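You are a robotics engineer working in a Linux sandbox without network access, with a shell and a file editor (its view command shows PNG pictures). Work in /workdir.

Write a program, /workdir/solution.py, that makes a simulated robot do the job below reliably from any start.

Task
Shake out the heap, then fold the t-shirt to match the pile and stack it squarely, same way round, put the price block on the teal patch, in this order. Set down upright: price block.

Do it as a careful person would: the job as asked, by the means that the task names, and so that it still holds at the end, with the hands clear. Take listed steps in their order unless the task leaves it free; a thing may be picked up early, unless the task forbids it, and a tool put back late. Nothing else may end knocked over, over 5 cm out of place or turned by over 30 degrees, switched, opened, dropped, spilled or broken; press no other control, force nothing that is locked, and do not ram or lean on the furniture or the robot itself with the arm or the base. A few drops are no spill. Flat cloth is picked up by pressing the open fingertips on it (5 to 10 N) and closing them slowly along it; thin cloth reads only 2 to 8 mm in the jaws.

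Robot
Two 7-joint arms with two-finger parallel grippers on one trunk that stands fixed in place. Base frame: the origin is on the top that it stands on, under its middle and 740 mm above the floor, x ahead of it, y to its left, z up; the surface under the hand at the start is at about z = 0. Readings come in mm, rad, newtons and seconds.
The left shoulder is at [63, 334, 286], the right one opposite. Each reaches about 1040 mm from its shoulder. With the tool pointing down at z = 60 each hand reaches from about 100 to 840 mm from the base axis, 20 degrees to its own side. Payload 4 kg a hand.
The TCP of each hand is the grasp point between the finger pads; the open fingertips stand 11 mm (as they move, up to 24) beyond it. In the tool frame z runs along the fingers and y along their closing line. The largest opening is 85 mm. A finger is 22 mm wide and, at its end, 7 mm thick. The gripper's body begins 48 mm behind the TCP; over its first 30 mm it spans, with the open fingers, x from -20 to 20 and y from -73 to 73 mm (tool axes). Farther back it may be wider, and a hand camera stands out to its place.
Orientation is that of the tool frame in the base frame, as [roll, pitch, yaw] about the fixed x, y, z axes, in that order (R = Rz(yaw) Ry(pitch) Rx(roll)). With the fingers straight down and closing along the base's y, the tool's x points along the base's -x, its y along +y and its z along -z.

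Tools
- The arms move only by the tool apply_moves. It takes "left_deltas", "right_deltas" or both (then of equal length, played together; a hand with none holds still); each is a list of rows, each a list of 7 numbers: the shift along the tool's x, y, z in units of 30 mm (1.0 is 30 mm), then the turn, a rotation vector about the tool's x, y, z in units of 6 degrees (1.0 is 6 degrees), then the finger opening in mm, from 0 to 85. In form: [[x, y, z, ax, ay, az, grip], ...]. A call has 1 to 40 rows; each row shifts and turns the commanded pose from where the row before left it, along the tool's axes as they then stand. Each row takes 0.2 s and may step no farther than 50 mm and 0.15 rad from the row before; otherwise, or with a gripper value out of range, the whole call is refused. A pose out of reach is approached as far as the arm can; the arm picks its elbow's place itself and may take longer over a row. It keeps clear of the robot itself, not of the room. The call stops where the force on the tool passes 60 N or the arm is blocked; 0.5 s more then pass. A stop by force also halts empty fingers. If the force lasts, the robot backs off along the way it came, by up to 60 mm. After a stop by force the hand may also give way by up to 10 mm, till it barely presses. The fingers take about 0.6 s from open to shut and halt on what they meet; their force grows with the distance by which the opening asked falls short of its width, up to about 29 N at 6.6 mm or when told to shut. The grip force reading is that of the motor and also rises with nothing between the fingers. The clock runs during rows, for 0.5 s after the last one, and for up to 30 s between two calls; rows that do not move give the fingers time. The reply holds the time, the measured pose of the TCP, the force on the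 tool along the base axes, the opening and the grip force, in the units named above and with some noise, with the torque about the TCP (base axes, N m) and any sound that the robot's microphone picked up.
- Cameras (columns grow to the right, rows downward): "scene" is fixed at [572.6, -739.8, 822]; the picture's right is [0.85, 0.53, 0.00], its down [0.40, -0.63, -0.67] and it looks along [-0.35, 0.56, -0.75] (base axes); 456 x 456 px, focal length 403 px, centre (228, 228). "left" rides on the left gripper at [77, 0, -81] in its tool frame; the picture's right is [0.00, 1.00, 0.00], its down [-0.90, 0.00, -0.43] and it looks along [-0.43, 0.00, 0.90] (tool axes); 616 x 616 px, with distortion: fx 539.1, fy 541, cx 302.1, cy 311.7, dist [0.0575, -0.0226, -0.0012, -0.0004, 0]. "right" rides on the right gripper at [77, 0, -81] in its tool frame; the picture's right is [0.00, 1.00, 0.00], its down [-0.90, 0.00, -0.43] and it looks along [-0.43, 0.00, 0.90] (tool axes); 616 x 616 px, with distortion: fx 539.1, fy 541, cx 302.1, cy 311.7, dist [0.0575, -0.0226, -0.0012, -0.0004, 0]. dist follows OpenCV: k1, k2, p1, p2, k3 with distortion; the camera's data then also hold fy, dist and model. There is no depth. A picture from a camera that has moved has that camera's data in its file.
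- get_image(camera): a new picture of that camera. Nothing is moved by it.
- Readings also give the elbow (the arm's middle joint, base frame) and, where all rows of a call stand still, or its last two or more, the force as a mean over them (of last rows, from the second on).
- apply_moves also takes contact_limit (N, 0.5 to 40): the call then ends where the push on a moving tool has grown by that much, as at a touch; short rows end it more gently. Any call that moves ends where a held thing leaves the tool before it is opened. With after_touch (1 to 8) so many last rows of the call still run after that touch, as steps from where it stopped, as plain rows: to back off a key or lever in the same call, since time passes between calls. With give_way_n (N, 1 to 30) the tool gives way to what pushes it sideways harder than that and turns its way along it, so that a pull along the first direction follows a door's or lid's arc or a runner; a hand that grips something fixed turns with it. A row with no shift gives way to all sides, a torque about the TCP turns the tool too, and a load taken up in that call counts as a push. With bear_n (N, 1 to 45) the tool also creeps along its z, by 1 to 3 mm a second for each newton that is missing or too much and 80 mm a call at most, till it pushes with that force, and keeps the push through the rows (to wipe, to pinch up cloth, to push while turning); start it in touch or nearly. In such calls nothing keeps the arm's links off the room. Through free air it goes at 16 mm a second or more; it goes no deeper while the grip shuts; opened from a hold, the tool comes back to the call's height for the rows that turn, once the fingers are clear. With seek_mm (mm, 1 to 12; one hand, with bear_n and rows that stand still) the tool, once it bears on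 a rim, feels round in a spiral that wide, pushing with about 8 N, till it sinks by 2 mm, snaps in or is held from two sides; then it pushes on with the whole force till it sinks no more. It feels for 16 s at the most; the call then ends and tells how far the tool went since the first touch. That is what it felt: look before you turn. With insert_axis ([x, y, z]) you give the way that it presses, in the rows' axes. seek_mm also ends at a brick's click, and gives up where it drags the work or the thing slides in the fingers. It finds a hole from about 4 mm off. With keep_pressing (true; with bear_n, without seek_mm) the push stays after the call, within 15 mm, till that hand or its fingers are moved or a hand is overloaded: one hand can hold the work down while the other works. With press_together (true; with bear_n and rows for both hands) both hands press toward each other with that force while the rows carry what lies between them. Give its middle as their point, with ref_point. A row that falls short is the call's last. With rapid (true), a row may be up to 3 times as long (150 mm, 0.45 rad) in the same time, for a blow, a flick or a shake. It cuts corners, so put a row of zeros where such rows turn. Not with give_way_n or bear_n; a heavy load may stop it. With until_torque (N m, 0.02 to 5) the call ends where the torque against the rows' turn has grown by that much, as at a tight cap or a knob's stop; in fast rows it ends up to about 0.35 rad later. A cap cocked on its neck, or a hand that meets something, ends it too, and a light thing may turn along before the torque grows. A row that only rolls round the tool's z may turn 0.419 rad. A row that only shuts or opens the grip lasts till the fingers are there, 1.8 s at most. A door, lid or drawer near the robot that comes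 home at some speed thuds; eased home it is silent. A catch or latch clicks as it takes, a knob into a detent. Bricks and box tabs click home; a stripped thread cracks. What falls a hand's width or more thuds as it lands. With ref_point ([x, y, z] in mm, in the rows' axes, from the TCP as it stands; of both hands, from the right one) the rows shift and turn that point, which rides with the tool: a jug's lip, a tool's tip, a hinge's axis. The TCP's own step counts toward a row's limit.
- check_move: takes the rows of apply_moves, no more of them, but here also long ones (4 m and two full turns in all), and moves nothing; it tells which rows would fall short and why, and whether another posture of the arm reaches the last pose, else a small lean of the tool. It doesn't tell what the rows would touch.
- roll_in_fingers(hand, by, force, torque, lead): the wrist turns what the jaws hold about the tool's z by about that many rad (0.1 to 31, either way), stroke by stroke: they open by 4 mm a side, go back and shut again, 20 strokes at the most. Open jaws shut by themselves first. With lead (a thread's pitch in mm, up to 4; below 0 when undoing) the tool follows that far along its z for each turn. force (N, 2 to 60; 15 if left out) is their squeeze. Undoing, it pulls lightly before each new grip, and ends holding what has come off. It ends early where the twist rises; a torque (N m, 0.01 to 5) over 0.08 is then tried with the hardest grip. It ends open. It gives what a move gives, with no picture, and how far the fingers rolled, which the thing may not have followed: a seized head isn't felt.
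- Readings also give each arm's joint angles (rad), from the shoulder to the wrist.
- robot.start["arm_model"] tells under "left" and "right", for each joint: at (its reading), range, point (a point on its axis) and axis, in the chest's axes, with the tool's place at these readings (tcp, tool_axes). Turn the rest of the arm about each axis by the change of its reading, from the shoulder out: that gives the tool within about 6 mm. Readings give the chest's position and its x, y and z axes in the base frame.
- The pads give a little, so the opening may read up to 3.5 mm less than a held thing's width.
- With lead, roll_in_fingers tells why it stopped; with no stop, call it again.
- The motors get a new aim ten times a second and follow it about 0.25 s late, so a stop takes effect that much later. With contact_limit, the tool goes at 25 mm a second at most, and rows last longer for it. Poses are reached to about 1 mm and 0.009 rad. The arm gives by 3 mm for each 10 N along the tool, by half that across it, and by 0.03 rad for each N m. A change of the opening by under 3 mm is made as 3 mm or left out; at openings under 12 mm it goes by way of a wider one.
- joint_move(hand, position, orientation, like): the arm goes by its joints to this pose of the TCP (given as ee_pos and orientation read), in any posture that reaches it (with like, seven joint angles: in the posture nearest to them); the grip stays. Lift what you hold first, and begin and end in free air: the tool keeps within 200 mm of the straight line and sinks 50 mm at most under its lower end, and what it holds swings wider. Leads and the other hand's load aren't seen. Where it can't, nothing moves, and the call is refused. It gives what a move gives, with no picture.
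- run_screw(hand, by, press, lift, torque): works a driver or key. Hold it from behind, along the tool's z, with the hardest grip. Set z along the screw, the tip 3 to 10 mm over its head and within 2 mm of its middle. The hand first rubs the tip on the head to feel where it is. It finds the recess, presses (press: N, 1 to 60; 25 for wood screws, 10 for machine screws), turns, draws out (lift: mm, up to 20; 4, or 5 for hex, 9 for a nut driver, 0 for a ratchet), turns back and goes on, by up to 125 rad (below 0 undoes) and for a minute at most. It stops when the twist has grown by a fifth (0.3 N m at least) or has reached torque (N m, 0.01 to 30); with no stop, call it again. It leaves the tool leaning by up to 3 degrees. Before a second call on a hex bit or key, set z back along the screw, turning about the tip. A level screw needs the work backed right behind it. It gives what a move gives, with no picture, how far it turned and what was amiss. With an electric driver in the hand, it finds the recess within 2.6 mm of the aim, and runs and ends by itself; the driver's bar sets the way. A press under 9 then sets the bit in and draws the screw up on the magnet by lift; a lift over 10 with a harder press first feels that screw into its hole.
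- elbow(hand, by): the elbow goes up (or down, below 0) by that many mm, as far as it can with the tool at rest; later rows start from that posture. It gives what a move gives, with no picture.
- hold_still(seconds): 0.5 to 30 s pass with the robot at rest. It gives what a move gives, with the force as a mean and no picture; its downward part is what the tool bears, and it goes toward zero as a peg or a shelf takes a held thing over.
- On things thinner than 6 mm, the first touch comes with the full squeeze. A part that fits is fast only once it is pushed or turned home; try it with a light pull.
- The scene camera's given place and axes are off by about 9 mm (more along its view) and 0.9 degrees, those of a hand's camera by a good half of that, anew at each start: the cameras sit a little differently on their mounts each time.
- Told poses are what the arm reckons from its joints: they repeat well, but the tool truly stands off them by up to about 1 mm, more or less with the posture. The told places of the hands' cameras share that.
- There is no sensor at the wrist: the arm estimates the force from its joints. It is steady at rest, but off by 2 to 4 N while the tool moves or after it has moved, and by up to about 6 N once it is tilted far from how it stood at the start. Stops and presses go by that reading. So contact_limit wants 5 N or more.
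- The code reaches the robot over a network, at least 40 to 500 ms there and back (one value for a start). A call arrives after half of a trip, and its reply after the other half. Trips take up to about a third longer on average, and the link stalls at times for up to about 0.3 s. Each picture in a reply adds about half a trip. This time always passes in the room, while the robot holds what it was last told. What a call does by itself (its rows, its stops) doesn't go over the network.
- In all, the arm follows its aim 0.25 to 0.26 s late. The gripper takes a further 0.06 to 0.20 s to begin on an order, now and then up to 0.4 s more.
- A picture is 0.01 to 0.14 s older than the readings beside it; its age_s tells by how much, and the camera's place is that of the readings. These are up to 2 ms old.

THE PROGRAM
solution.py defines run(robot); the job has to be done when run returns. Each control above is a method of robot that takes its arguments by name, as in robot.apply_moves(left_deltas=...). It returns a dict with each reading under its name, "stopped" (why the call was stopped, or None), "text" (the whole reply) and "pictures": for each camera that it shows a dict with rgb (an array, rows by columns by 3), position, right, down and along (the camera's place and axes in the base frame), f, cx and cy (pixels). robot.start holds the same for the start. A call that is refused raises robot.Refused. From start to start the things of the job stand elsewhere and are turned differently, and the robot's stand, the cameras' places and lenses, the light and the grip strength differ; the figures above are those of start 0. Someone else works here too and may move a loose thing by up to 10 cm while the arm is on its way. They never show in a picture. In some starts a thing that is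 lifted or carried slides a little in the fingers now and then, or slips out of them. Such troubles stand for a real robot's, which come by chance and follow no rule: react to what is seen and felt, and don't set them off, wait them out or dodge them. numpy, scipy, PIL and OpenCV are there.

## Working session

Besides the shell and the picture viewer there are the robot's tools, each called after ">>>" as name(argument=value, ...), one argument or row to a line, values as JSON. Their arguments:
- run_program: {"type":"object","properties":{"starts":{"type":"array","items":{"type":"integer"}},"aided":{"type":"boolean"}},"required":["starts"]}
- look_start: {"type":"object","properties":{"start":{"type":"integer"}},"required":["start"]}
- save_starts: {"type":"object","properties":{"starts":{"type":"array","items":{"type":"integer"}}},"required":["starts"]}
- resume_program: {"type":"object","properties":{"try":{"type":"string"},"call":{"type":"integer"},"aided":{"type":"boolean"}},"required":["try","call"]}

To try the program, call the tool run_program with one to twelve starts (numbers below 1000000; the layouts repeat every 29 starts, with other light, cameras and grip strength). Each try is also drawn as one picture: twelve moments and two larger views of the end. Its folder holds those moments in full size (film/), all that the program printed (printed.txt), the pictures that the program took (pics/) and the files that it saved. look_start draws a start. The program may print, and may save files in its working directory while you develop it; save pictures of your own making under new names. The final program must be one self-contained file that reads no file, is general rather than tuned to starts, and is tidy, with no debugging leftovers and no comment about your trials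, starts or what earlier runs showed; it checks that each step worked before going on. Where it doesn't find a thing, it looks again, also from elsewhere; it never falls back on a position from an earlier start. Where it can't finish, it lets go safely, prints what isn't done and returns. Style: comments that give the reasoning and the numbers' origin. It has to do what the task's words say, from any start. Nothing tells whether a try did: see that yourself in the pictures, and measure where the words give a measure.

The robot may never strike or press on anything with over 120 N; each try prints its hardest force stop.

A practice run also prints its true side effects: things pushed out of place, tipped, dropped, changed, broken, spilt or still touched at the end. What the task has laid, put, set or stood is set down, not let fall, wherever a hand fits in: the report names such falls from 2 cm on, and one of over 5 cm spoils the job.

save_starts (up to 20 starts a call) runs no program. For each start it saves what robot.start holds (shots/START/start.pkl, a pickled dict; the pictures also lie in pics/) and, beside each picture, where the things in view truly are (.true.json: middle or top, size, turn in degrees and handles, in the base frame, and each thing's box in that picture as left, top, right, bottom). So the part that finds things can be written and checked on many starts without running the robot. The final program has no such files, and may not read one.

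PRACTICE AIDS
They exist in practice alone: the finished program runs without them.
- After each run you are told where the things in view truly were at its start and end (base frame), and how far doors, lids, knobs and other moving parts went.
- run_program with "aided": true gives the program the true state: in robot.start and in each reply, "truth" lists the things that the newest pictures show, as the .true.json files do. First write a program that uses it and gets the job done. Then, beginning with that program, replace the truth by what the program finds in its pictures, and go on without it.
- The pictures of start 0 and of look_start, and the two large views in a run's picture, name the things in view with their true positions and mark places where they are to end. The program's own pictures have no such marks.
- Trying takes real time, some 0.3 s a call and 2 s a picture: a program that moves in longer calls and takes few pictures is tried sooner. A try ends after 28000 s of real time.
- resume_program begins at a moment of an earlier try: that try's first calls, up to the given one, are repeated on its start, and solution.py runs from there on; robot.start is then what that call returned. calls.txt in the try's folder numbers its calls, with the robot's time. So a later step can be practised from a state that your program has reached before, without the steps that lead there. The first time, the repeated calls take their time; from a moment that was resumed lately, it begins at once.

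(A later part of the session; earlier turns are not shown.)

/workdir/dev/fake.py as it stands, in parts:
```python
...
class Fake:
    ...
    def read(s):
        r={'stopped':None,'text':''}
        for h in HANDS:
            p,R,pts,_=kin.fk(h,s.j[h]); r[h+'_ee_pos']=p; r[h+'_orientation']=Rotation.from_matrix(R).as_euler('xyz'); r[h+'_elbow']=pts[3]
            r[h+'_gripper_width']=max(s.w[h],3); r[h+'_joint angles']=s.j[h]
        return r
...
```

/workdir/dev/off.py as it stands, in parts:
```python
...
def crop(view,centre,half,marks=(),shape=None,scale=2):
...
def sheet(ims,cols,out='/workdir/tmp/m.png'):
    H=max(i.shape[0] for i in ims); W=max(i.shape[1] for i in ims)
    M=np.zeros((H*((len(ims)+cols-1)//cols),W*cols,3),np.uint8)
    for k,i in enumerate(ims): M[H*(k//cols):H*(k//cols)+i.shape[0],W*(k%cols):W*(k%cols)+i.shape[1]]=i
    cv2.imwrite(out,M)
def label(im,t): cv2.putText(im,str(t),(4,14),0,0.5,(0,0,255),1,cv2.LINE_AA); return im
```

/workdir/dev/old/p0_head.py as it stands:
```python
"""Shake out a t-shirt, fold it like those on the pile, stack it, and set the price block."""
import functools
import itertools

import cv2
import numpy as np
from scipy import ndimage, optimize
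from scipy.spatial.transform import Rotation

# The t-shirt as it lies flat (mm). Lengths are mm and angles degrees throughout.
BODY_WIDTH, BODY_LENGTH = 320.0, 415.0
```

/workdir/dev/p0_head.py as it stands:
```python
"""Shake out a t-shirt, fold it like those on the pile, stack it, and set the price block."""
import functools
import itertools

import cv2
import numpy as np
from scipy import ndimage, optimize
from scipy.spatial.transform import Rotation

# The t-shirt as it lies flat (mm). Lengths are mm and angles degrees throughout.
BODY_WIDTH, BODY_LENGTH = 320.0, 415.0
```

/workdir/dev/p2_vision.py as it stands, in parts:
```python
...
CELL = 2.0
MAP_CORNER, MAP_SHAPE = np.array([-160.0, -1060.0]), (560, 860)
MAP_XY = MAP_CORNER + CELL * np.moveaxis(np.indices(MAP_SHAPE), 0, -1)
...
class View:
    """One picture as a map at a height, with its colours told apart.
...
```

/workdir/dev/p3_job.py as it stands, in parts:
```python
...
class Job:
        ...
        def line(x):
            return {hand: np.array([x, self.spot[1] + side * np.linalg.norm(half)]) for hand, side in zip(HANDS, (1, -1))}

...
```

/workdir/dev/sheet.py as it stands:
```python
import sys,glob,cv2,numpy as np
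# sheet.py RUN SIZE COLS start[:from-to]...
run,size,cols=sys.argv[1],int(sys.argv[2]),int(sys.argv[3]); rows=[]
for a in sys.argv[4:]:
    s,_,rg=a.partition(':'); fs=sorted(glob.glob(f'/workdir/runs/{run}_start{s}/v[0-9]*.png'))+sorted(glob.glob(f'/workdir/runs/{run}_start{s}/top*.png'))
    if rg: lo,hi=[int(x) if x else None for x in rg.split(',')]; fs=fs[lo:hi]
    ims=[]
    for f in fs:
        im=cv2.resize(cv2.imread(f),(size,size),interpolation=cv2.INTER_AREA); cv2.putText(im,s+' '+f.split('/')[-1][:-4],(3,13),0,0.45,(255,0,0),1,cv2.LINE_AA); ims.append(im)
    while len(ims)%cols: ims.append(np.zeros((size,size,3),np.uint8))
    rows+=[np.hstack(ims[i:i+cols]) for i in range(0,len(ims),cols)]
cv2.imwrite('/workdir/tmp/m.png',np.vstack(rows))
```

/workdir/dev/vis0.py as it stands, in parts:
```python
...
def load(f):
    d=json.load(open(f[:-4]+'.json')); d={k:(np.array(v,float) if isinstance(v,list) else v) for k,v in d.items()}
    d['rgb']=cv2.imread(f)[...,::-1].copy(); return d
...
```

>>> run_program(
  starts=[0,2,3,4,5,7,8,11,1,12,21,24],
  aided=true,
)

```text
start 0: the program ran to its end; ended at 361 s after 110 calls; force stops 0; side effects: none; picture: runs/013_start0/film.png
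truly, at the start (base frame, mm): rumpled yellow t-shirt middle [259.0, -551.0, 28.0], its own corners (two of the hem, then the upper outer ends) [[324.0, -559.0, 2.0], [283.0, -477.0, 2.0], [249.0, -455.0, 1.0], [315.0, -626.0, 1.0]], the middle of its top edge [158.0, -545.0, 2.0], 20% lying open; price block middle [568.0, 192.0, 17.0], turned 85.0 degrees; teal patch top [497.0, 63.0, 6.0], turned 91.0 degrees; folded yellow t-shirt middle [344.0, 122.0, 37.0], turned 92.0 degrees; shirt board middle [373.0, 120.0, 3.0], turned 91.0 degrees; folded yellow t-shirt middle [336.0, 119.0, 16.0], turned 91.0 degrees
truly, at the end (base frame, mm): rumpled yellow t-shirt middle [391.0, 142.0, 53.0], its own corners (two of the hem, then the upper outer ends) [[347.0, 66.0, 72.0], [254.0, 136.0, 71.0], [365.0, 104.0, 69.0], [551.0, 168.0, 1.0]], the middle of its top edge [334.0, 224.0, 64.0], 38% lying open; price block middle [568.0, 192.0, 17.0], turned 85.0 degrees; teal patch top [497.0, 63.0, 6.0], turned 91.0 degrees; folded yellow t-shirt middle [344.0, 122.0, 37.0], turned 92.0 degrees; folded yellow t-shirt middle [336.0, 119.0, 16.0], turned 91.0 degrees; shirt board middle [373.0, 120.0, 3.0], turned 91.0 degrees
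('W', 1, 0, -1)
open at 68 [180, -261] 1.2 [317, 438] 0.8122358596714285
sides at 95
across at 101
stacked at 107

start 2: the program ran to its end; ended at 337 s after 106 calls; force stops 0; side effects: stencilled tee is still touched; picture: runs/013_start2/film.png
truly, at the start (base frame, mm): rumpled yellow t-shirt middle [233.0, -649.0, 28.0], its own corners (two of the hem, then the upper outer ends) [[298.0, -661.0, 2.0], [261.0, -577.0, 2.0], [228.0, -553.0, 1.0], [285.0, -727.0, 1.0]], the middle of its top edge [132.0, -639.0, 2.0], 20% lying open; price block middle [545.0, 137.0, 17.0], turned 86.0 degrees; teal patch top [490.0, -97.0, 6.0], turned 87.0 degrees; folded yellow t-shirt middle [342.0, -28.0, 37.0], turned 88.0 degrees; folded yellow t-shirt middle [335.0, -27.0, 16.0], turned 87.0 degrees; shirt board middle [370.0, -31.0, 3.0], turned 87.0 degrees
truly, at the end (base frame, mm): rumpled yellow t-shirt middle [414.0, -387.0, 7.0], its own corners (two of the hem, then the upper outer ends) [[206.0, -506.0, 11.0], [192.0, -377.0, 16.0], [520.0, -405.0, 14.0], [511.0, -363.0, 16.0]], the middle of its top edge [609.0, -340.0, 5.0], 60% lying open; price block middle [545.0, 137.0, 17.0], turned 86.0 degrees; teal patch top [492.0, -98.0, 6.0], turned 87.0 degrees; shirt board middle [372.0, -32.0, 3.0], turned 87.0 degrees; folded yellow t-shirt middle [344.0, -29.0, 37.0], turned 88.0 degrees; folded yellow t-shirt middle [337.0, -27.0, 16.0], turned 87.0 degrees
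('W', 1, 0, 1)
open at 75 [192, -415] 0.9 [318, 441] -1.7425300150453715
sides at 103
ended 106 Trouble('the left hand holds no cloth')

start 3: the program ran to its end; ended at 330 s after 115 calls; force stops 0; side effects: stencilled tee is still touched; picture: runs/013_start3/film.png
truly, at the start (base frame, mm): rumpled yellow t-shirt middle [262.0, -625.0, 28.0], its own corners (two of the hem, then the upper outer ends) [[322.0, -651.0, 2.0], [306.0, -561.0, 2.0], [279.0, -529.0, 1.0], [294.0, -712.0, 1.0]], the middle of its top edge [166.0, -591.0, 2.0], 21% lying open; price block middle [561.0, 94.0, 17.0], turned 91.0 degrees; teal patch top [496.0, -63.0, 6.0], turned 93.0 degrees; folded yellow t-shirt middle [341.0, -10.0, 37.0], turned 94.0 degrees; folded yellow t-shirt middle [332.0, -13.0, 16.0], turned 93.0 degrees; shirt board middle [370.0, -10.0, 3.0], turned 93.0 degrees
truly, at the end (base frame, mm): rumpled yellow t-shirt middle [423.0, -389.0, 5.0], its own corners (two of the hem, then the upper outer ends) [[201.0, -469.0, 17.0], [198.0, -261.0, 11.0], [517.0, -359.0, 12.0], [497.0, -372.0, 18.0]], the middle of its top edge [624.0, -397.0, 4.0], 69% lying open; price block middle [561.0, 94.0, 17.0], turned 91.0 degrees; teal patch top [496.0, -63.0, 6.0], turned 93.0 degrees; shirt board middle [370.0, -10.0, 3.0], turned 93.0 degrees; folded yellow t-shirt middle [332.0, -13.0, 16.0], turned 93.0 degrees; folded yellow t-shirt middle [341.0, -10.0, 37.0], turned 94.0 degrees
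('P', 1, 1, 1)
open at 77 [198, -392] 0.6 [319, 437] -1.9407402177478588
sides at 112
ended 115 Trouble('the right hand holds no cloth')

start 4: the program ran to its end; ended at 395 s after 130 calls; force stops 0; side effects: stencilled tee is still touched; picture: runs/013_start4/film.png
truly, at the start (base frame, mm): rumpled yellow t-shirt middle [305.0, -647.0, 28.0], its own corners (two of the hem, then the upper outer ends) [[366.0, -672.0, 2.0], [347.0, -582.0, 2.0], [320.0, -552.0, 1.0], [340.0, -734.0, 1.0]], the middle of its top edge [209.0, -616.0, 2.0], 20% lying open; price block middle [568.0, 110.0, 17.0], turned 90.0 degrees; teal patch top [489.0, -40.0, 6.0], turned 84.0 degrees; folded yellow t-shirt middle [344.0, 36.0, 37.0], turned 85.0 degrees; folded yellow t-shirt middle [338.0, 40.0, 16.0], turned 84.0 degrees; shirt board middle [373.0, 32.0, 3.0], turned 84.0 degrees
truly, at the end (base frame, mm): rumpled yellow t-shirt middle [378.0, -355.0, 10.0], its own corners (two of the hem, then the upper outer ends) [[154.0, -406.0, 18.0], [174.0, -318.0, 25.0], [463.0, -333.0, 32.0], [478.0, -368.0, 10.0]], the middle of its top edge [575.0, -378.0, 21.0], 48% lying open; price block middle [568.0, 110.0, 17.0], turned 90.0 degrees; teal patch top [489.0, -40.0, 6.0], turned 84.0 degrees; shirt board middle [373.0, 32.0, 3.0], turned 84.0 degrees; folded yellow t-shirt middle [338.0, 40.0, 16.0], turned 84.0 degrees; folded yellow t-shirt middle [344.0, 36.0, 37.0], turned 85.0 degrees
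('W', 0, 1, 1)
trouble 73 the arms would meet
open at 105 [162, -360] 1.4 [316, 437] 2.650512452619587
sides at 127
ended 130 Trouble('the arms would meet')

start 5: the program ran to its end; ended at 327 s after 115 calls; force stops 0; side effects: none; picture: runs/013_start5/film.png
truly, at the start (base frame, mm): rumpled yellow t-shirt middle [198.0, -539.0, 28.0], its own corners (two of the hem, then the upper outer ends) [[263.0, -551.0, 2.0], [225.0, -467.0, 2.0], [193.0, -443.0, 1.0], [250.0, -617.0, 1.0]], the middle of its top edge [97.0, -529.0, 2.0], 20% lying open; price block middle [568.0, 213.0, 17.0], turned 80.0 degrees; teal patch top [497.0, 90.0, 6.0], turned 94.0 degrees; folded yellow t-shirt middle [342.0, 140.0, 37.0], turned 95.0 degrees; shirt board middle [370.0, 141.0, 3.0], turned 94.0 degrees; folded yellow t-shirt middle [333.0, 136.0, 16.0], turned 94.0 degrees
truly, at the end (base frame, mm): rumpled yellow t-shirt middle [415.0, 97.0, 46.0], its own corners (two of the hem, then the upper outer ends) [[311.0, 86.0, 71.0], [294.0, 225.0, 67.0], [571.0, 118.0, 8.0], [377.0, 91.0, 78.0]], the middle of its top edge [425.0, 7.0, 39.0], 39% lying open; price block middle [568.0, 213.0, 17.0], turned 80.0 degrees; teal patch top [497.0, 90.0, 6.0], turned 94.0 degrees; folded yellow t-shirt middle [342.0, 140.0, 37.0], turned 95.0 degrees; shirt board middle [370.0, 141.0, 3.0], turned 94.0 degrees
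('P', 0, 0, -1)
open at 68 [194, -244] -1.5 [316, 437] -1.919473003276103
sides at 96
across at 104
stacked at 112

start 7: the program ran to its end; ended at 270 s after 96 calls; force stops 0; side effects: none; picture: runs/013_start7/film.png
truly, at the start (base frame, mm): rumpled yellow t-shirt middle [235.0, -515.0, 28.0], its own corners (two of the hem, then the upper outer ends) [[300.0, -524.0, 2.0], [260.0, -442.0, 2.0], [226.0, -419.0, 1.0], [290.0, -591.0, 1.0]], the middle of its top edge [134.0, -508.0, 2.0], 20% lying open; price block middle [562.0, 215.0, 17.0], turned 88.0 degrees; teal patch top [485.0, 48.0, 6.0], turned 85.0 degrees; folded yellow t-shirt middle [340.0, 123.0, 37.0], turned 85.0 degrees; folded yellow t-shirt middle [333.0, 127.0, 16.0], turned 84.0 degrees; shirt board middle [368.0, 119.0, 3.0], turned 85.0 degrees
truly, at the end (base frame, mm): rumpled yellow t-shirt middle [371.0, -265.0, 10.0], its own corners (two of the hem, then the upper outer ends) [[153.0, -307.0, 17.0], [163.0, -228.0, 23.0], [440.0, -256.0, 12.0], [438.0, -242.0, 23.0]], the middle of its top edge [570.0, -273.0, 2.0], 50% lying open; price block middle [562.0, 215.0, 17.0], turned 88.0 degrees; teal patch top [485.0, 48.0, 6.0], turned 85.0 degrees; pad of kraft card middle [-95.0, -570.0, 9.0], turned 97.0 degrees; folded yellow t-shirt middle [340.0, 123.0, 37.0], turned 85.0 degrees; folded yellow t-shirt middle [333.0, 127.0, 16.0], turned 84.0 degrees; shirt board middle [368.0, 119.0, 3.0], turned 85.0 degrees
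('W', 1, 1, -1)
open at 67 [158, -272] 0.3 [315, 440] -0.232667672799046
sides at 94
ended 96 Trouble('the left hand fell short')

start 8: the program ran to its end; ended at 315 s after 113 calls; force stops 0; side effects: stencilled tee is still touched; picture: runs/013_start8/film.png
truly, at the start (base frame, mm): rumpled yellow t-shirt middle [254.0, -634.0, 28.0], its own corners (two of the hem, then the upper outer ends) [[311.0, -665.0, 2.0], [302.0, -574.0, 2.0], [279.0, -541.0, 1.0], [279.0, -724.0, 1.0]], the middle of its top edge [161.0, -593.0, 2.0], 21% lying open; price block middle [568.0, 128.0, 17.0], turned 81.0 degrees; teal patch top [503.0, -55.0, 6.0], turned 91.0 degrees; folded yellow t-shirt middle [350.0, 3.0, 37.0], turned 92.0 degrees; folded yellow t-shirt middle [342.0, 1.0, 16.0], turned 91.0 degrees; shirt board middle [379.0, 2.0, 3.0], turned 91.0 degrees
truly, at the end (base frame, mm): rumpled yellow t-shirt middle [440.0, -381.0, 7.0], its own corners (two of the hem, then the upper outer ends) [[211.0, -433.0, 5.0], [221.0, -310.0, 22.0], [542.0, -376.0, 15.0], [540.0, -364.0, 26.0]], the middle of its top edge [637.0, -386.0, 3.0], 59% lying open; price block middle [568.0, 128.0, 17.0], turned 81.0 degrees; teal patch top [503.0, -55.0, 6.0], turned 91.0 degrees; shirt board middle [379.0, 2.0, 3.0], turned 91.0 degrees; folded yellow t-shirt middle [342.0, 1.0, 16.0], turned 91.0 degrees; folded yellow t-shirt middle [350.0, 3.0, 37.0], turned 92.0 degrees
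('P', 1, 0, 1)
open at 77 [202, -380] 0.1 [317, 434] -3.8553557996920382
sides at 110
ended 113 Trouble('the right hand holds no cloth')

start 11: the program ran to its end; ended at 377 s after 130 calls; force stops 0; side effects: none; picture: runs/013_start11/film.png
truly, at the start (base frame, mm): rumpled yellow t-shirt middle [281.0, -539.0, 28.0], its own corners (two of the hem, then the upper outer ends) [[343.0, -559.0, 2.0], [318.0, -471.0, 2.0], [289.0, -442.0, 1.0], [321.0, -623.0, 1.0]], the middle of its top edge [182.0, -514.0, 2.0], 21% lying open; price block middle [566.0, 242.0, 17.0], turned 79.0 degrees; teal patch top [493.0, 80.0, 6.0], turned 90.0 degrees; folded yellow t-shirt middle [341.0, 142.0, 37.0], turned 90.0 degrees; folded yellow t-shirt middle [334.0, 141.0, 16.0], turned 89.0 degrees; shirt board middle [370.0, 140.0, 3.0], turned 90.0 degrees
truly, at the end (base frame, mm): rumpled yellow t-shirt middle [401.0, 177.0, 50.0], its own corners (two of the hem, then the upper outer ends) [[280.0, 74.0, 60.0], [277.0, 207.0, 63.0], [386.0, 177.0, 79.0], [437.0, 175.0, 68.0]], the middle of its top edge [392.0, 283.0, 44.0], 37% lying open; price block middle [566.0, 242.0, 17.0], turned 79.0 degrees; teal patch top [493.0, 80.0, 6.0], turned 90.0 degrees; folded yellow t-shirt middle [334.0, 142.0, 37.0], turned 89.0 degrees; shirt board middle [370.0, 140.0, 3.0], turned 90.0 degrees
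('P', 1, 1, -1)
open at 76 [192, -238] -0.0 [319, 436] -5.008905006786907
sides at 111
across at 119
stacked at 127

start 1: the program ran to its end; ended at 362 s after 114 calls; force stops 0; side effects: stencilled tee is still touched; picture: runs/013_start1/film.png
truly, at the start (base frame, mm): rumpled yellow t-shirt middle [114.0, -630.0, 28.0], its own corners (two of the hem, then the upper outer ends) [[171.0, -662.0, 2.0], [163.0, -571.0, 2.0], [140.0, -537.0, 1.0], [137.0, -721.0, 1.0]], the middle of its top edge [21.0, -588.0, 2.0], 20% lying open; price block middle [456.0, 133.0, 17.0], turned 85.0 degrees; teal patch top [390.0, -90.0, 6.0], turned 88.0 degrees; folded yellow t-shirt middle [240.0, -24.0, 37.0], turned 89.0 degrees; shirt board middle [268.0, -27.0, 3.0], turned 88.0 degrees; folded yellow t-shirt middle [233.0, -24.0, 16.0], turned 88.0 degrees
truly, at the end (base frame, mm): rumpled yellow t-shirt middle [205.0, -385.0, 20.0], its own corners (two of the hem, then the upper outer ends) [[119.0, -499.0, 5.0], [103.0, -366.0, 2.0], [230.0, -404.0, 21.0], [111.0, -468.0, 9.0]], the middle of its top edge [170.0, -347.0, 20.0], 24% lying open; price block middle [456.0, 133.0, 17.0], turned 85.0 degrees; teal patch top [391.0, -92.0, 6.0], turned 88.0 degrees; folded yellow t-shirt middle [235.0, -24.0, 16.0], turned 87.0 degrees; folded yellow t-shirt middle [242.0, -25.0, 37.0], turned 88.0 degrees; shirt board middle [270.0, -28.0, 3.0], turned 88.0 degrees; pad of kraft card middle [-195.0, -670.0, 9.0], turned 97.0 degrees
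('W', 1, 1, 1)
trouble 75 the left hand fell short
open at 79 [133, -397] 0.5 [316, 428] -3.275998757655948
sides at 110
ended 114 Trouble('the left hand fell short')

start 12: the program ran to its end; ended at 297 s after 102 calls; force stops 0; side effects: stencilled tee is still touched; picture: runs/013_start12/film.png
truly, at the start (base frame, mm): rumpled yellow t-shirt middle [244.0, -718.0, 28.0], its own corners (two of the hem, then the upper outer ends) [[304.0, -744.0, 2.0], [287.0, -654.0, 2.0], [261.0, -623.0, 1.0], [277.0, -806.0, 1.0]], the middle of its top edge [148.0, -685.0, 2.0], 20% lying open; price block middle [568.0, 10.0, 17.0], turned 90.0 degrees; teal patch top [485.0, -139.0, 6.0], turned 83.0 degrees; folded yellow t-shirt middle [343.0, -59.0, 37.0], turned 83.0 degrees; folded yellow t-shirt middle [336.0, -53.0, 16.0], turned 82.0 degrees; shirt board middle [371.0, -64.0, 3.0], turned 83.0 degrees
truly, at the end (base frame, mm): rumpled yellow t-shirt middle [367.0, -432.0, 8.0], its own corners (two of the hem, then the upper outer ends) [[142.0, -497.0, 16.0], [152.0, -444.0, 10.0], [469.0, -405.0, 9.0], [475.0, -415.0, 24.0]], the middle of its top edge [566.0, -406.0, 2.0], 54% lying open; price block middle [568.0, 10.0, 17.0], turned 90.0 degrees; teal patch top [485.0, -139.0, 6.0], turned 83.0 degrees; napkin middle [251.0, 353.0, 20.0], its own corners [[259.0, 265.0, 1.0], [273.0, 335.0, 6.0], [260.0, 457.0, 1.0], [169.0, 294.0, 1.0]], 24% lying open; pad of kraft card middle [-95.0, -770.0, 9.0], turned 97.0 degrees
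('W', 0, 0, -1)
trouble 77 the left hand fell short
open at 83 [149, -454] 1.4 [320, 438] 0.7849048420706879
ended 102 Trouble('the right hand fell short')

start 21: the program ran to its end; ended at 325 s after 117 calls; force stops 0; side effects: none; picture: runs/013_start21/film.png
truly, at the start (base frame, mm): rumpled yellow t-shirt middle [99.0, -596.0, 28.0], its own corners (two of the hem, then the upper outer ends) [[164.0, -601.0, 2.0], [118.0, -521.0, 2.0], [83.0, -501.0, 1.0], [158.0, -668.0, 1.0]], the middle of its top edge [-3.0, -596.0, 2.0], 21% lying open; price block middle [467.0, 125.0, 17.0], turned 93.0 degrees; teal patch top [396.0, -4.0, 6.0], turned 88.0 degrees; folded yellow t-shirt middle [247.0, 64.0, 37.0], turned 88.0 degrees; shirt board middle [276.0, 61.0, 3.0], turned 88.0 degrees; folded yellow t-shirt middle [241.0, 65.0, 16.0], turned 87.0 degrees
truly, at the end (base frame, mm): rumpled yellow t-shirt middle [302.0, -11.0, 38.0], its own corners (two of the hem, then the upper outer ends) [[185.0, -5.0, 67.0], [177.0, 135.0, 62.0], [368.0, -38.0, 38.0], [335.0, -89.0, 24.0]], the middle of its top edge [358.0, -103.0, 4.0], 40% lying open; price block middle [467.0, 125.0, 17.0], turned 93.0 degrees; teal patch top [396.0, -4.0, 6.0], turned 88.0 degrees; folded yellow t-shirt middle [247.0, 64.0, 37.0], turned 88.0 degrees; folded yellow t-shirt middle [241.0, 66.0, 16.0], turned 87.0 degrees; shirt board middle [276.0, 61.0, 3.0], turned 88.0 degrees
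('P', 0, 0, 1)
open at 70 [136, -321] 0.3 [318, 428] 2.769284442840405
sides at 98
across at 106
stacked at 114

start 24: the program ran to its end; ended at 319 s after 100 calls; force stops 0; side effects: stencilled tee is still touched; picture: runs/013_start24/film.png
truly, at the start (base frame, mm): rumpled yellow t-shirt middle [247.0, -422.0, 28.0], its own corners (two of the hem, then the upper outer ends) [[312.0, -432.0, 2.0], [273.0, -349.0, 2.0], [239.0, -326.0, 1.0], [301.0, -498.0, 1.0]], the middle of its top edge [146.0, -414.0, 2.0], 20% lying open; price block middle [562.0, 282.0, 17.0], turned 90.0 degrees; teal patch top [491.0, 175.0, 6.0], turned 86.0 degrees; folded yellow t-shirt middle [344.0, 247.0, 37.0], turned 87.0 degrees; folded yellow t-shirt middle [337.0, 249.0, 16.0], turned 86.0 degrees; shirt board middle [372.0, 243.0, 3.0], turned 86.0 degrees
truly, at the end (base frame, mm): rumpled yellow t-shirt middle [268.0, -140.0, 14.0], its own corners (two of the hem, then the upper outer ends) [[142.0, -229.0, 13.0], [150.0, -99.0, 10.0], [275.0, -156.0, 8.0], [286.0, -119.0, 4.0]], the middle of its top edge [210.0, -96.0, 31.0], 29% lying open; price block middle [562.0, 282.0, 17.0], turned 90.0 degrees; teal patch top [491.0, 175.0, 6.0], turned 86.0 degrees; folded yellow t-shirt middle [337.0, 249.0, 16.0], turned 86.0 degrees; folded yellow t-shirt middle [344.0, 247.0, 37.0], turned 87.0 degrees; pad of kraft card middle [-95.0, -470.0, 9.0], turned 97.0 degrees; shirt board middle [372.0, 243.0, 3.0], turned 86.0 degrees
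('W', 1, 0, 1)
trouble 65 the right hand fell short
open at 69 [184, -147] 0.0 [319, 440] -2.1097474107793346
sides at 95
ended 100 Trouble('the right hand fell short')
```

```bash
cd /workdir; python3 dev/sheet.py 013 300 6 0:-6, 5:-6, 11:-6, 21:-6,
```

```text
(no output)
```

View /workdir/tmp/m.png

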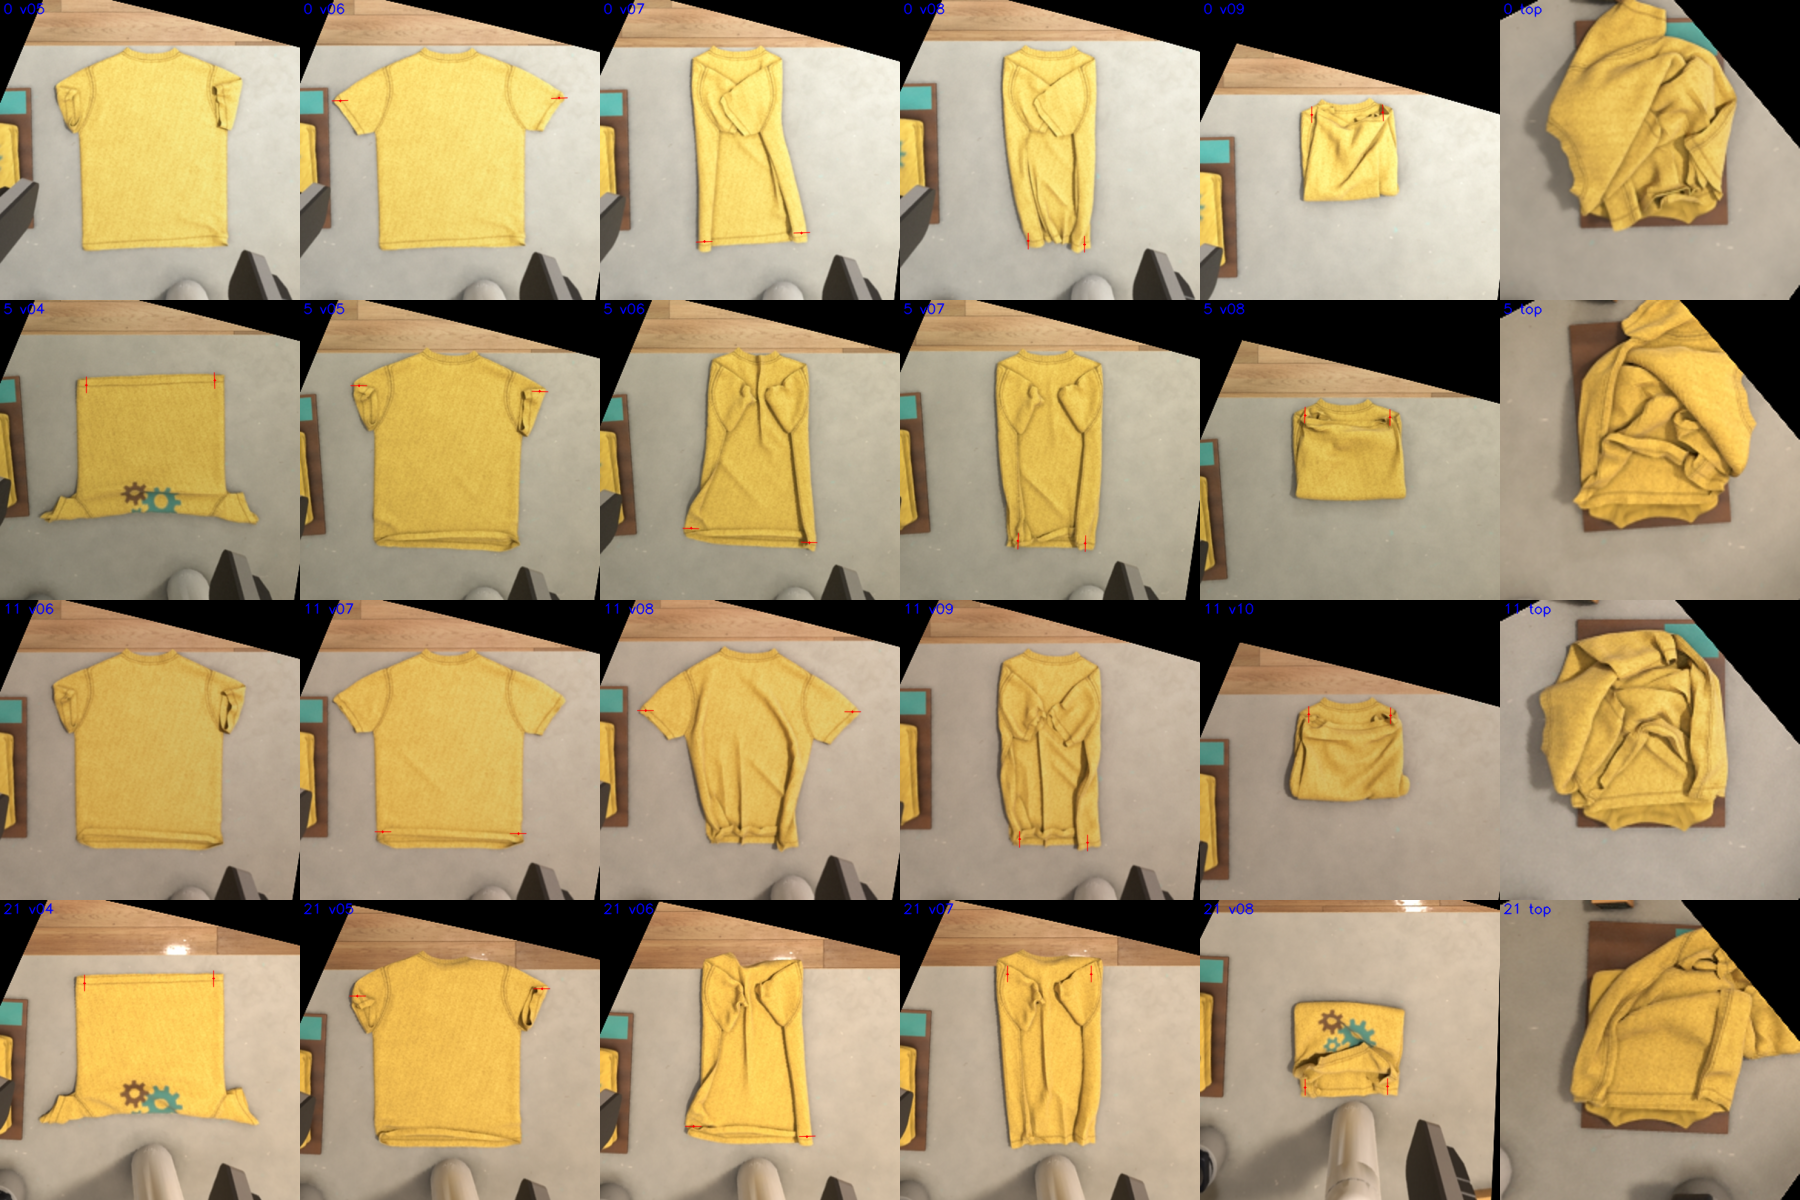

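```bash
cd /workdir; python3 dev/sheet.py 013 225 4 2:-4, 3:-4, 4:-4, 7:-4, ; cp tmp/m.png tmp/a.png; python3 dev/sheet.py 013 225 4 8:-4, 1:-4, 12:-4, 24:-4, ; python3 -c "
import cv2,numpy as np
cv2.imwrite('tmp/m.png',np.hstack([cv2.imread('tmp/a.png'),cv2.imread('tmp/m.png')]))"; tail -n 42 runs/013_start0/log.txt | cut -c1-230
```

```text
#82 [1506s t=250.6] call<pinch 5 {'bear_n': 7.0}  R[507, -496, 26, 180, 0, 0] f[0, 0, 7] w=3.5 e584
#83 [1585s t=257.7] call<release 25   R[498, -196, 128, 180, 0, 0] f[0, -1, 0] w=35.5 e640
#84 [1589s t=260.7] call<travel 9   L[430, 347, 330, 153, -6, 0] f[1, -1, -1] w=85.1 e691 R[460, -252, 538, 165, 9, -3] f[-1, -1, 0] w=85.1 e697
#85 [1591s t=None] call<snap get_image {'camera': 'right'} 
       [[203, -349, 13], [186, -166, 8], [518, -254, 14], [514, -198, 15]] neck [615, -229, 2] open 0.6 top 27.0
   == v07 area 87456 at [399, -256] whole True
   == pinch {'right': ([195, -157], [91])}
#86 [1596s t=265.3] call<travel 11   L[430, 347, 330, 153, -6, 0] f[1, 0, 0] w=85.1 e691 R[201, -156, 126, 180, -12, 0] f[1, -2, 2] w=85.1 e692
#87 [1602s t=267.4] call<pinch 5   R[201, -156, 30, 180, -12, 0] f[0, -1, 2] w=35.8 e638
#88 [1625s t=270.5] call<pinch 5 {'bear_n': 7.0}  R[200, -157, 28, 180, -12, 0] f[0, -1, 6] w=3.8 e637
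#89 [1665s t=274.8] call<release 14   R[197, -230, 135, 180, -11, -11] f[0, -1, 0] w=35.8 e689
   == pinch {'right': ([215, -371], [-89])}
#90 [1670s t=276.8] call<travel 3   L[429, 347, 330, 152, -6, 0] f[1, 1, 1] w=85.1 e693 R[222, -370, 127, 180, -20, 0] f[0, 0, 1] w=85.1 e680
#91 [1675s t=278.9] call<pinch 5   R[223, -371, 31, 180, -20, 0] f[-1, 0, 3] w=35.5 e623
#92 [1771s t=286.0] call<pinch 5 {'bear_n': 7.0}  R[223, -370, 30, 180, -20, 0] f[0, 0, 7] w=4.5 e622
#93 [1820s t=290.2] call<release 15   R[191, -288, 137, 180, -21, -3] f[-2, -1, 2] w=35.8 e689
#94 [1826s t=293.9] call<travel 13   L[429, 347, 330, 153, -6, 0] f[0, 1, 1] w=85.1 e693 R[464, -252, 537, 165, 8, -3] f[0, -1, 1] w=85.1 e691
#95 [1828s t=None] call<snap get_image {'camera': 'right'} 
       [[176, -283, 16], [184, -226, 16], [505, -262, 13], [497, -207, 15]] neck [601, -236, 2] open 0.54 top 32.0
   == v08 area 78520 at [385, -236] whole True
   == pinch {'left': ([183, -189], [1]), 'right': ([175, -313], [1])}
#96 [1836s t=300.2] call<travel 17   L[182, -188, 126, 92, 0, 0] f[0, 0, 0] w=85.1 e609 R[183, -328, 124, 108, -12, 38] f[-1, 1, 2] w=85.1 e663
#97 [1847s t=302.9] call<pinch 5   L[183, -189, 29, 92, 0, 0] f[1, 0, 0] w=36.5 e564 R[180, -329, 30, 108, -13, 38] f[-2, 0, 3] w=35.5 e570
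#98 [1948s t=310.7] call<pinch 5 {'bear_n': 7.0}  L[183, -191, 28, 92, 0, 0] f[1, -1, 7] w=2.9 e564 R[179, -325, 28, 108, -13, 38] f[-1, -1, 9] w=1.9 e568
#99 [2113s t=319.6] call<release 31   L[611, -166, 138, 92, 6, -11] f[0, 1, 0] w=35.5 e492 R[603, -299, 140, 109, 6, 12] f[0, -2, 1] w=35.8 e620
#100 [2118s t=323.4] call<travel 13   L[428, 347, 328, 153, -6, 0] f[1, 0, 1] w=85.1 e696 R[449, -231, 538, 165, 9, -3] f[1, -1, 0] w=85.1 e698
#101 [2120s t=None] call<snap get_image {'camera': 'right'} 
       [[573, -254, 6], [597, -203, 5], [512, -267, 10], [504, -212, 14]] neck [602, -233, 2] open 0.29 top 46.0
   == v09 area 42520 at [502, -240] whole True
   == pinch {'left': ([579, -157], [1]), 'right': ([583, -314], [1])}
#102 [2128s t=328.6] call<travel 12   L[576, -154, 129, 92, 0, -8] f[0, 0, 0] w=85.1 e487 R[584, -316, 131, 92, 0, 4] f[0, -2, -1] w=85.1 e614
#103 [2136s t=330.6] call<pinch 5   L[579, -154, 34, 92, 0, -8] f[1, -1, 0] w=49.9 e451 R[583, -315, 32, 92, -1, 4] f[1, 0, 2] w=50.6 e569
#104 [2276s t=339.6] call<pinch 6 {'bear_n': 7.0}  L[580, -157, 30, 92, 0, -8] f[-1, -1, 7] w=6.4 e448 R[582, -315, 32, 92, -1, 4] f[-1, -1, 7] w=4.8 e568
#105 [2378s t=345.6] call<stack 24   L[468, 208, 277, 93, 0, -6] f[1, 0, -1] w=4.5 e687 R[476, 47, 276, 94, 0, 6] f[-2, -2, 1] w=2.9 e636
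#106 [2385s t=None] call<scene get_image {'camera': 'scene'} 
       [[478, 98, 210], [489, 195, 224], [491, 137, 157], [559, 150, 4]] neck [496, 222, 201] open 0.17 top 269.0
#107 [2512s t=354.6] call<release 27   L[256, 195, 183, 93, -18, -6] f[0, -1, 1] w=36.5 e686 R[255, 36, 183, 93, 0, 6] f[0, -1, 0] w=35.5 e682
#108 [2518s t=359.0] call<travel 15   L[400, 121, 442, 130, -3, -6] f[1, 1, -1] w=84.8 e691 R[427, -596, 328, 150, 0, 0] f[0, 0, 1] w=85.1 e678
#109 [2521s t=None] call<snap get_image {'camera': 'left'} 
       [[347, 66, 72], [254, 136, 71], [365, 104, 69], [551, 168, 1]] neck [334, 224, 64] open 0.38 top 85.0
#110 [2523s t=None] call<scene get_image {'camera': 'scene'} 
       [[347, 66, 72], [254, 136, 71], [365, 104, 69], [551, 168, 1]] neck [334, 224, 64] open 0.38 top 85.0
```

View /workdir/tmp/m.png

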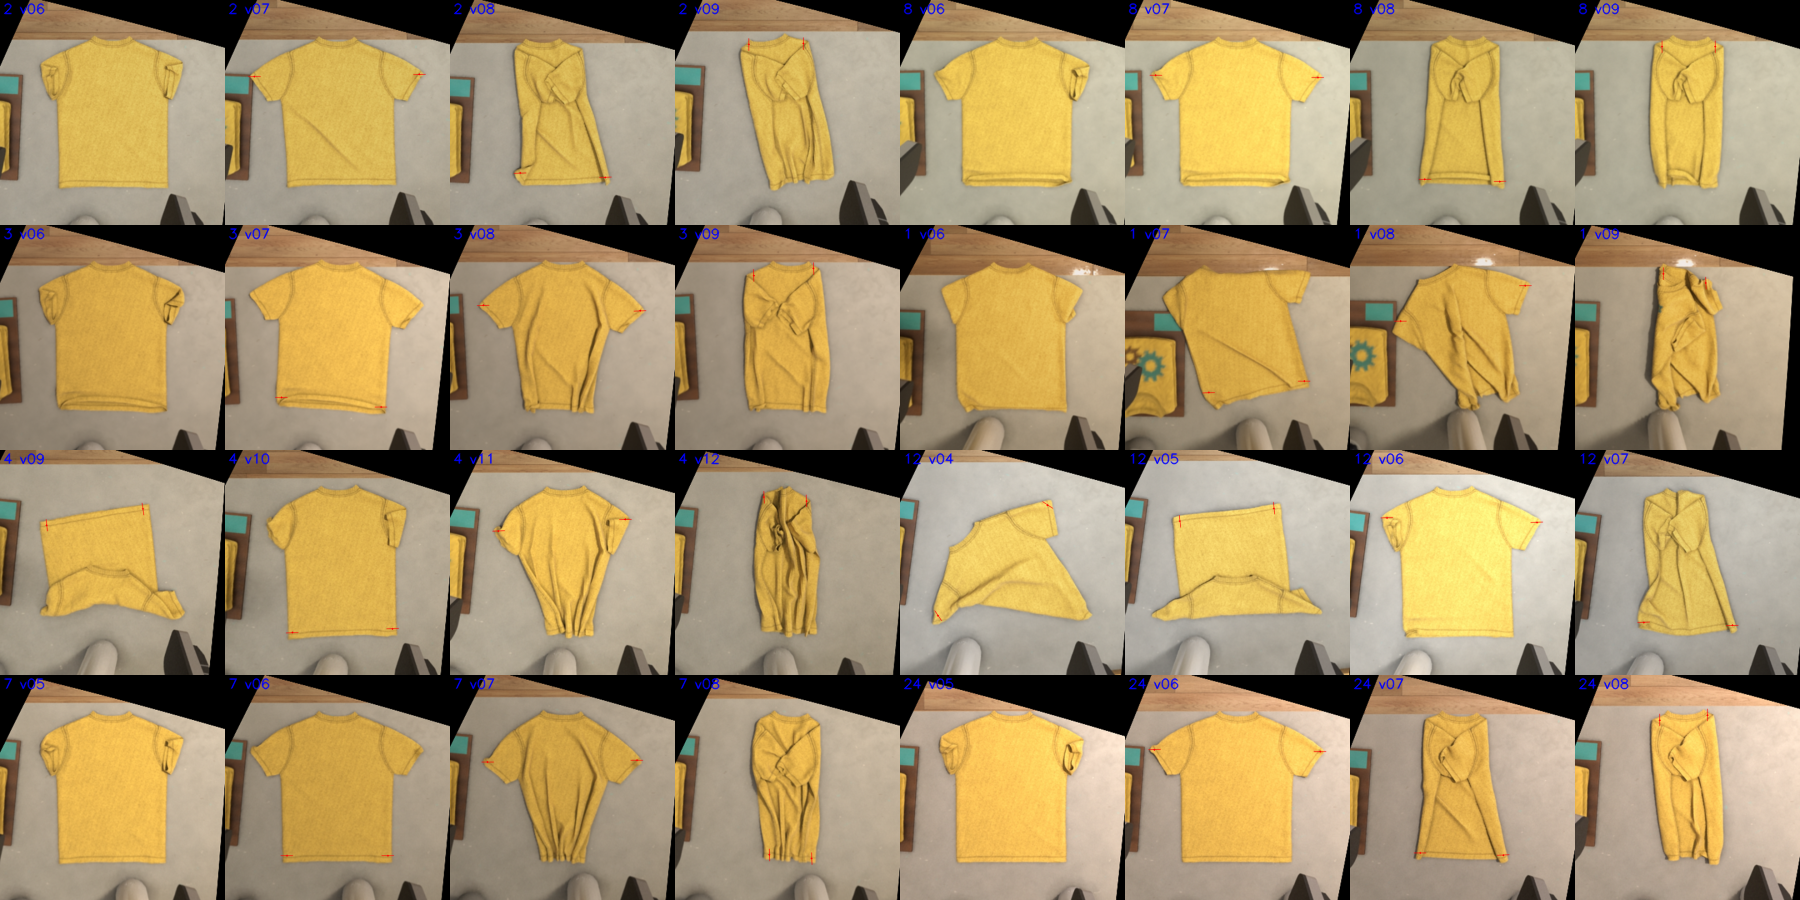

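```bash
cd /workdir; cat > dev/zoom.py <<'E'
exec(open('/workdir/dev/off.py').read())
import pickle
# zoom.py COLS HALF SCALE run/start/k ...
ims=[]
for a in sys.argv[4:]:
    run,s,k=a.split('/'); d=f'/workdir/runs/{run}_start{s}/'
    t=pickle.load(open(d+(f'v{int(k):02d}' if k.isdigit() else k)+'.pkl','rb')); v=View(t[0],t[1],4. if k.isdigit() else 60.)
    if len(t)>2: sh=np.unpackbits(t[2])[:MAP_SHAPE[0]*MAP_SHAPE[1]].reshape(MAP_SHAPE)>0; c=MAP_XY[sh]; c=(c.min(0)+c.max(0))/2
    else: c=pickle.load(open(d+'state.pkl','rb'))['pile'][0]
    h=int(sys.argv[2]); sc=float(sys.argv[3]); im=crop(v,c,h,scale=sc)
    for g in range(-200,201,50):
        p=int((h+g)/CELL*sc); cv2.line(im,(p,0),(p,6),(255,0,0)); cv2.line(im,(0,p),(6,p),(255,0,0)); cv2.line(im,(p,im.shape[0]-7),(p,im.shape[0]),(255,0,0))
    ims.append(label(im,a))
sheet(ims,int(sys.argv[1]))
E
python3 dev/zoom.py 3 250 2.4 013/8/8 013/0/7 013/24/7 013/8/9 013/21/8 013/5/8
```

```text
(no output)
```

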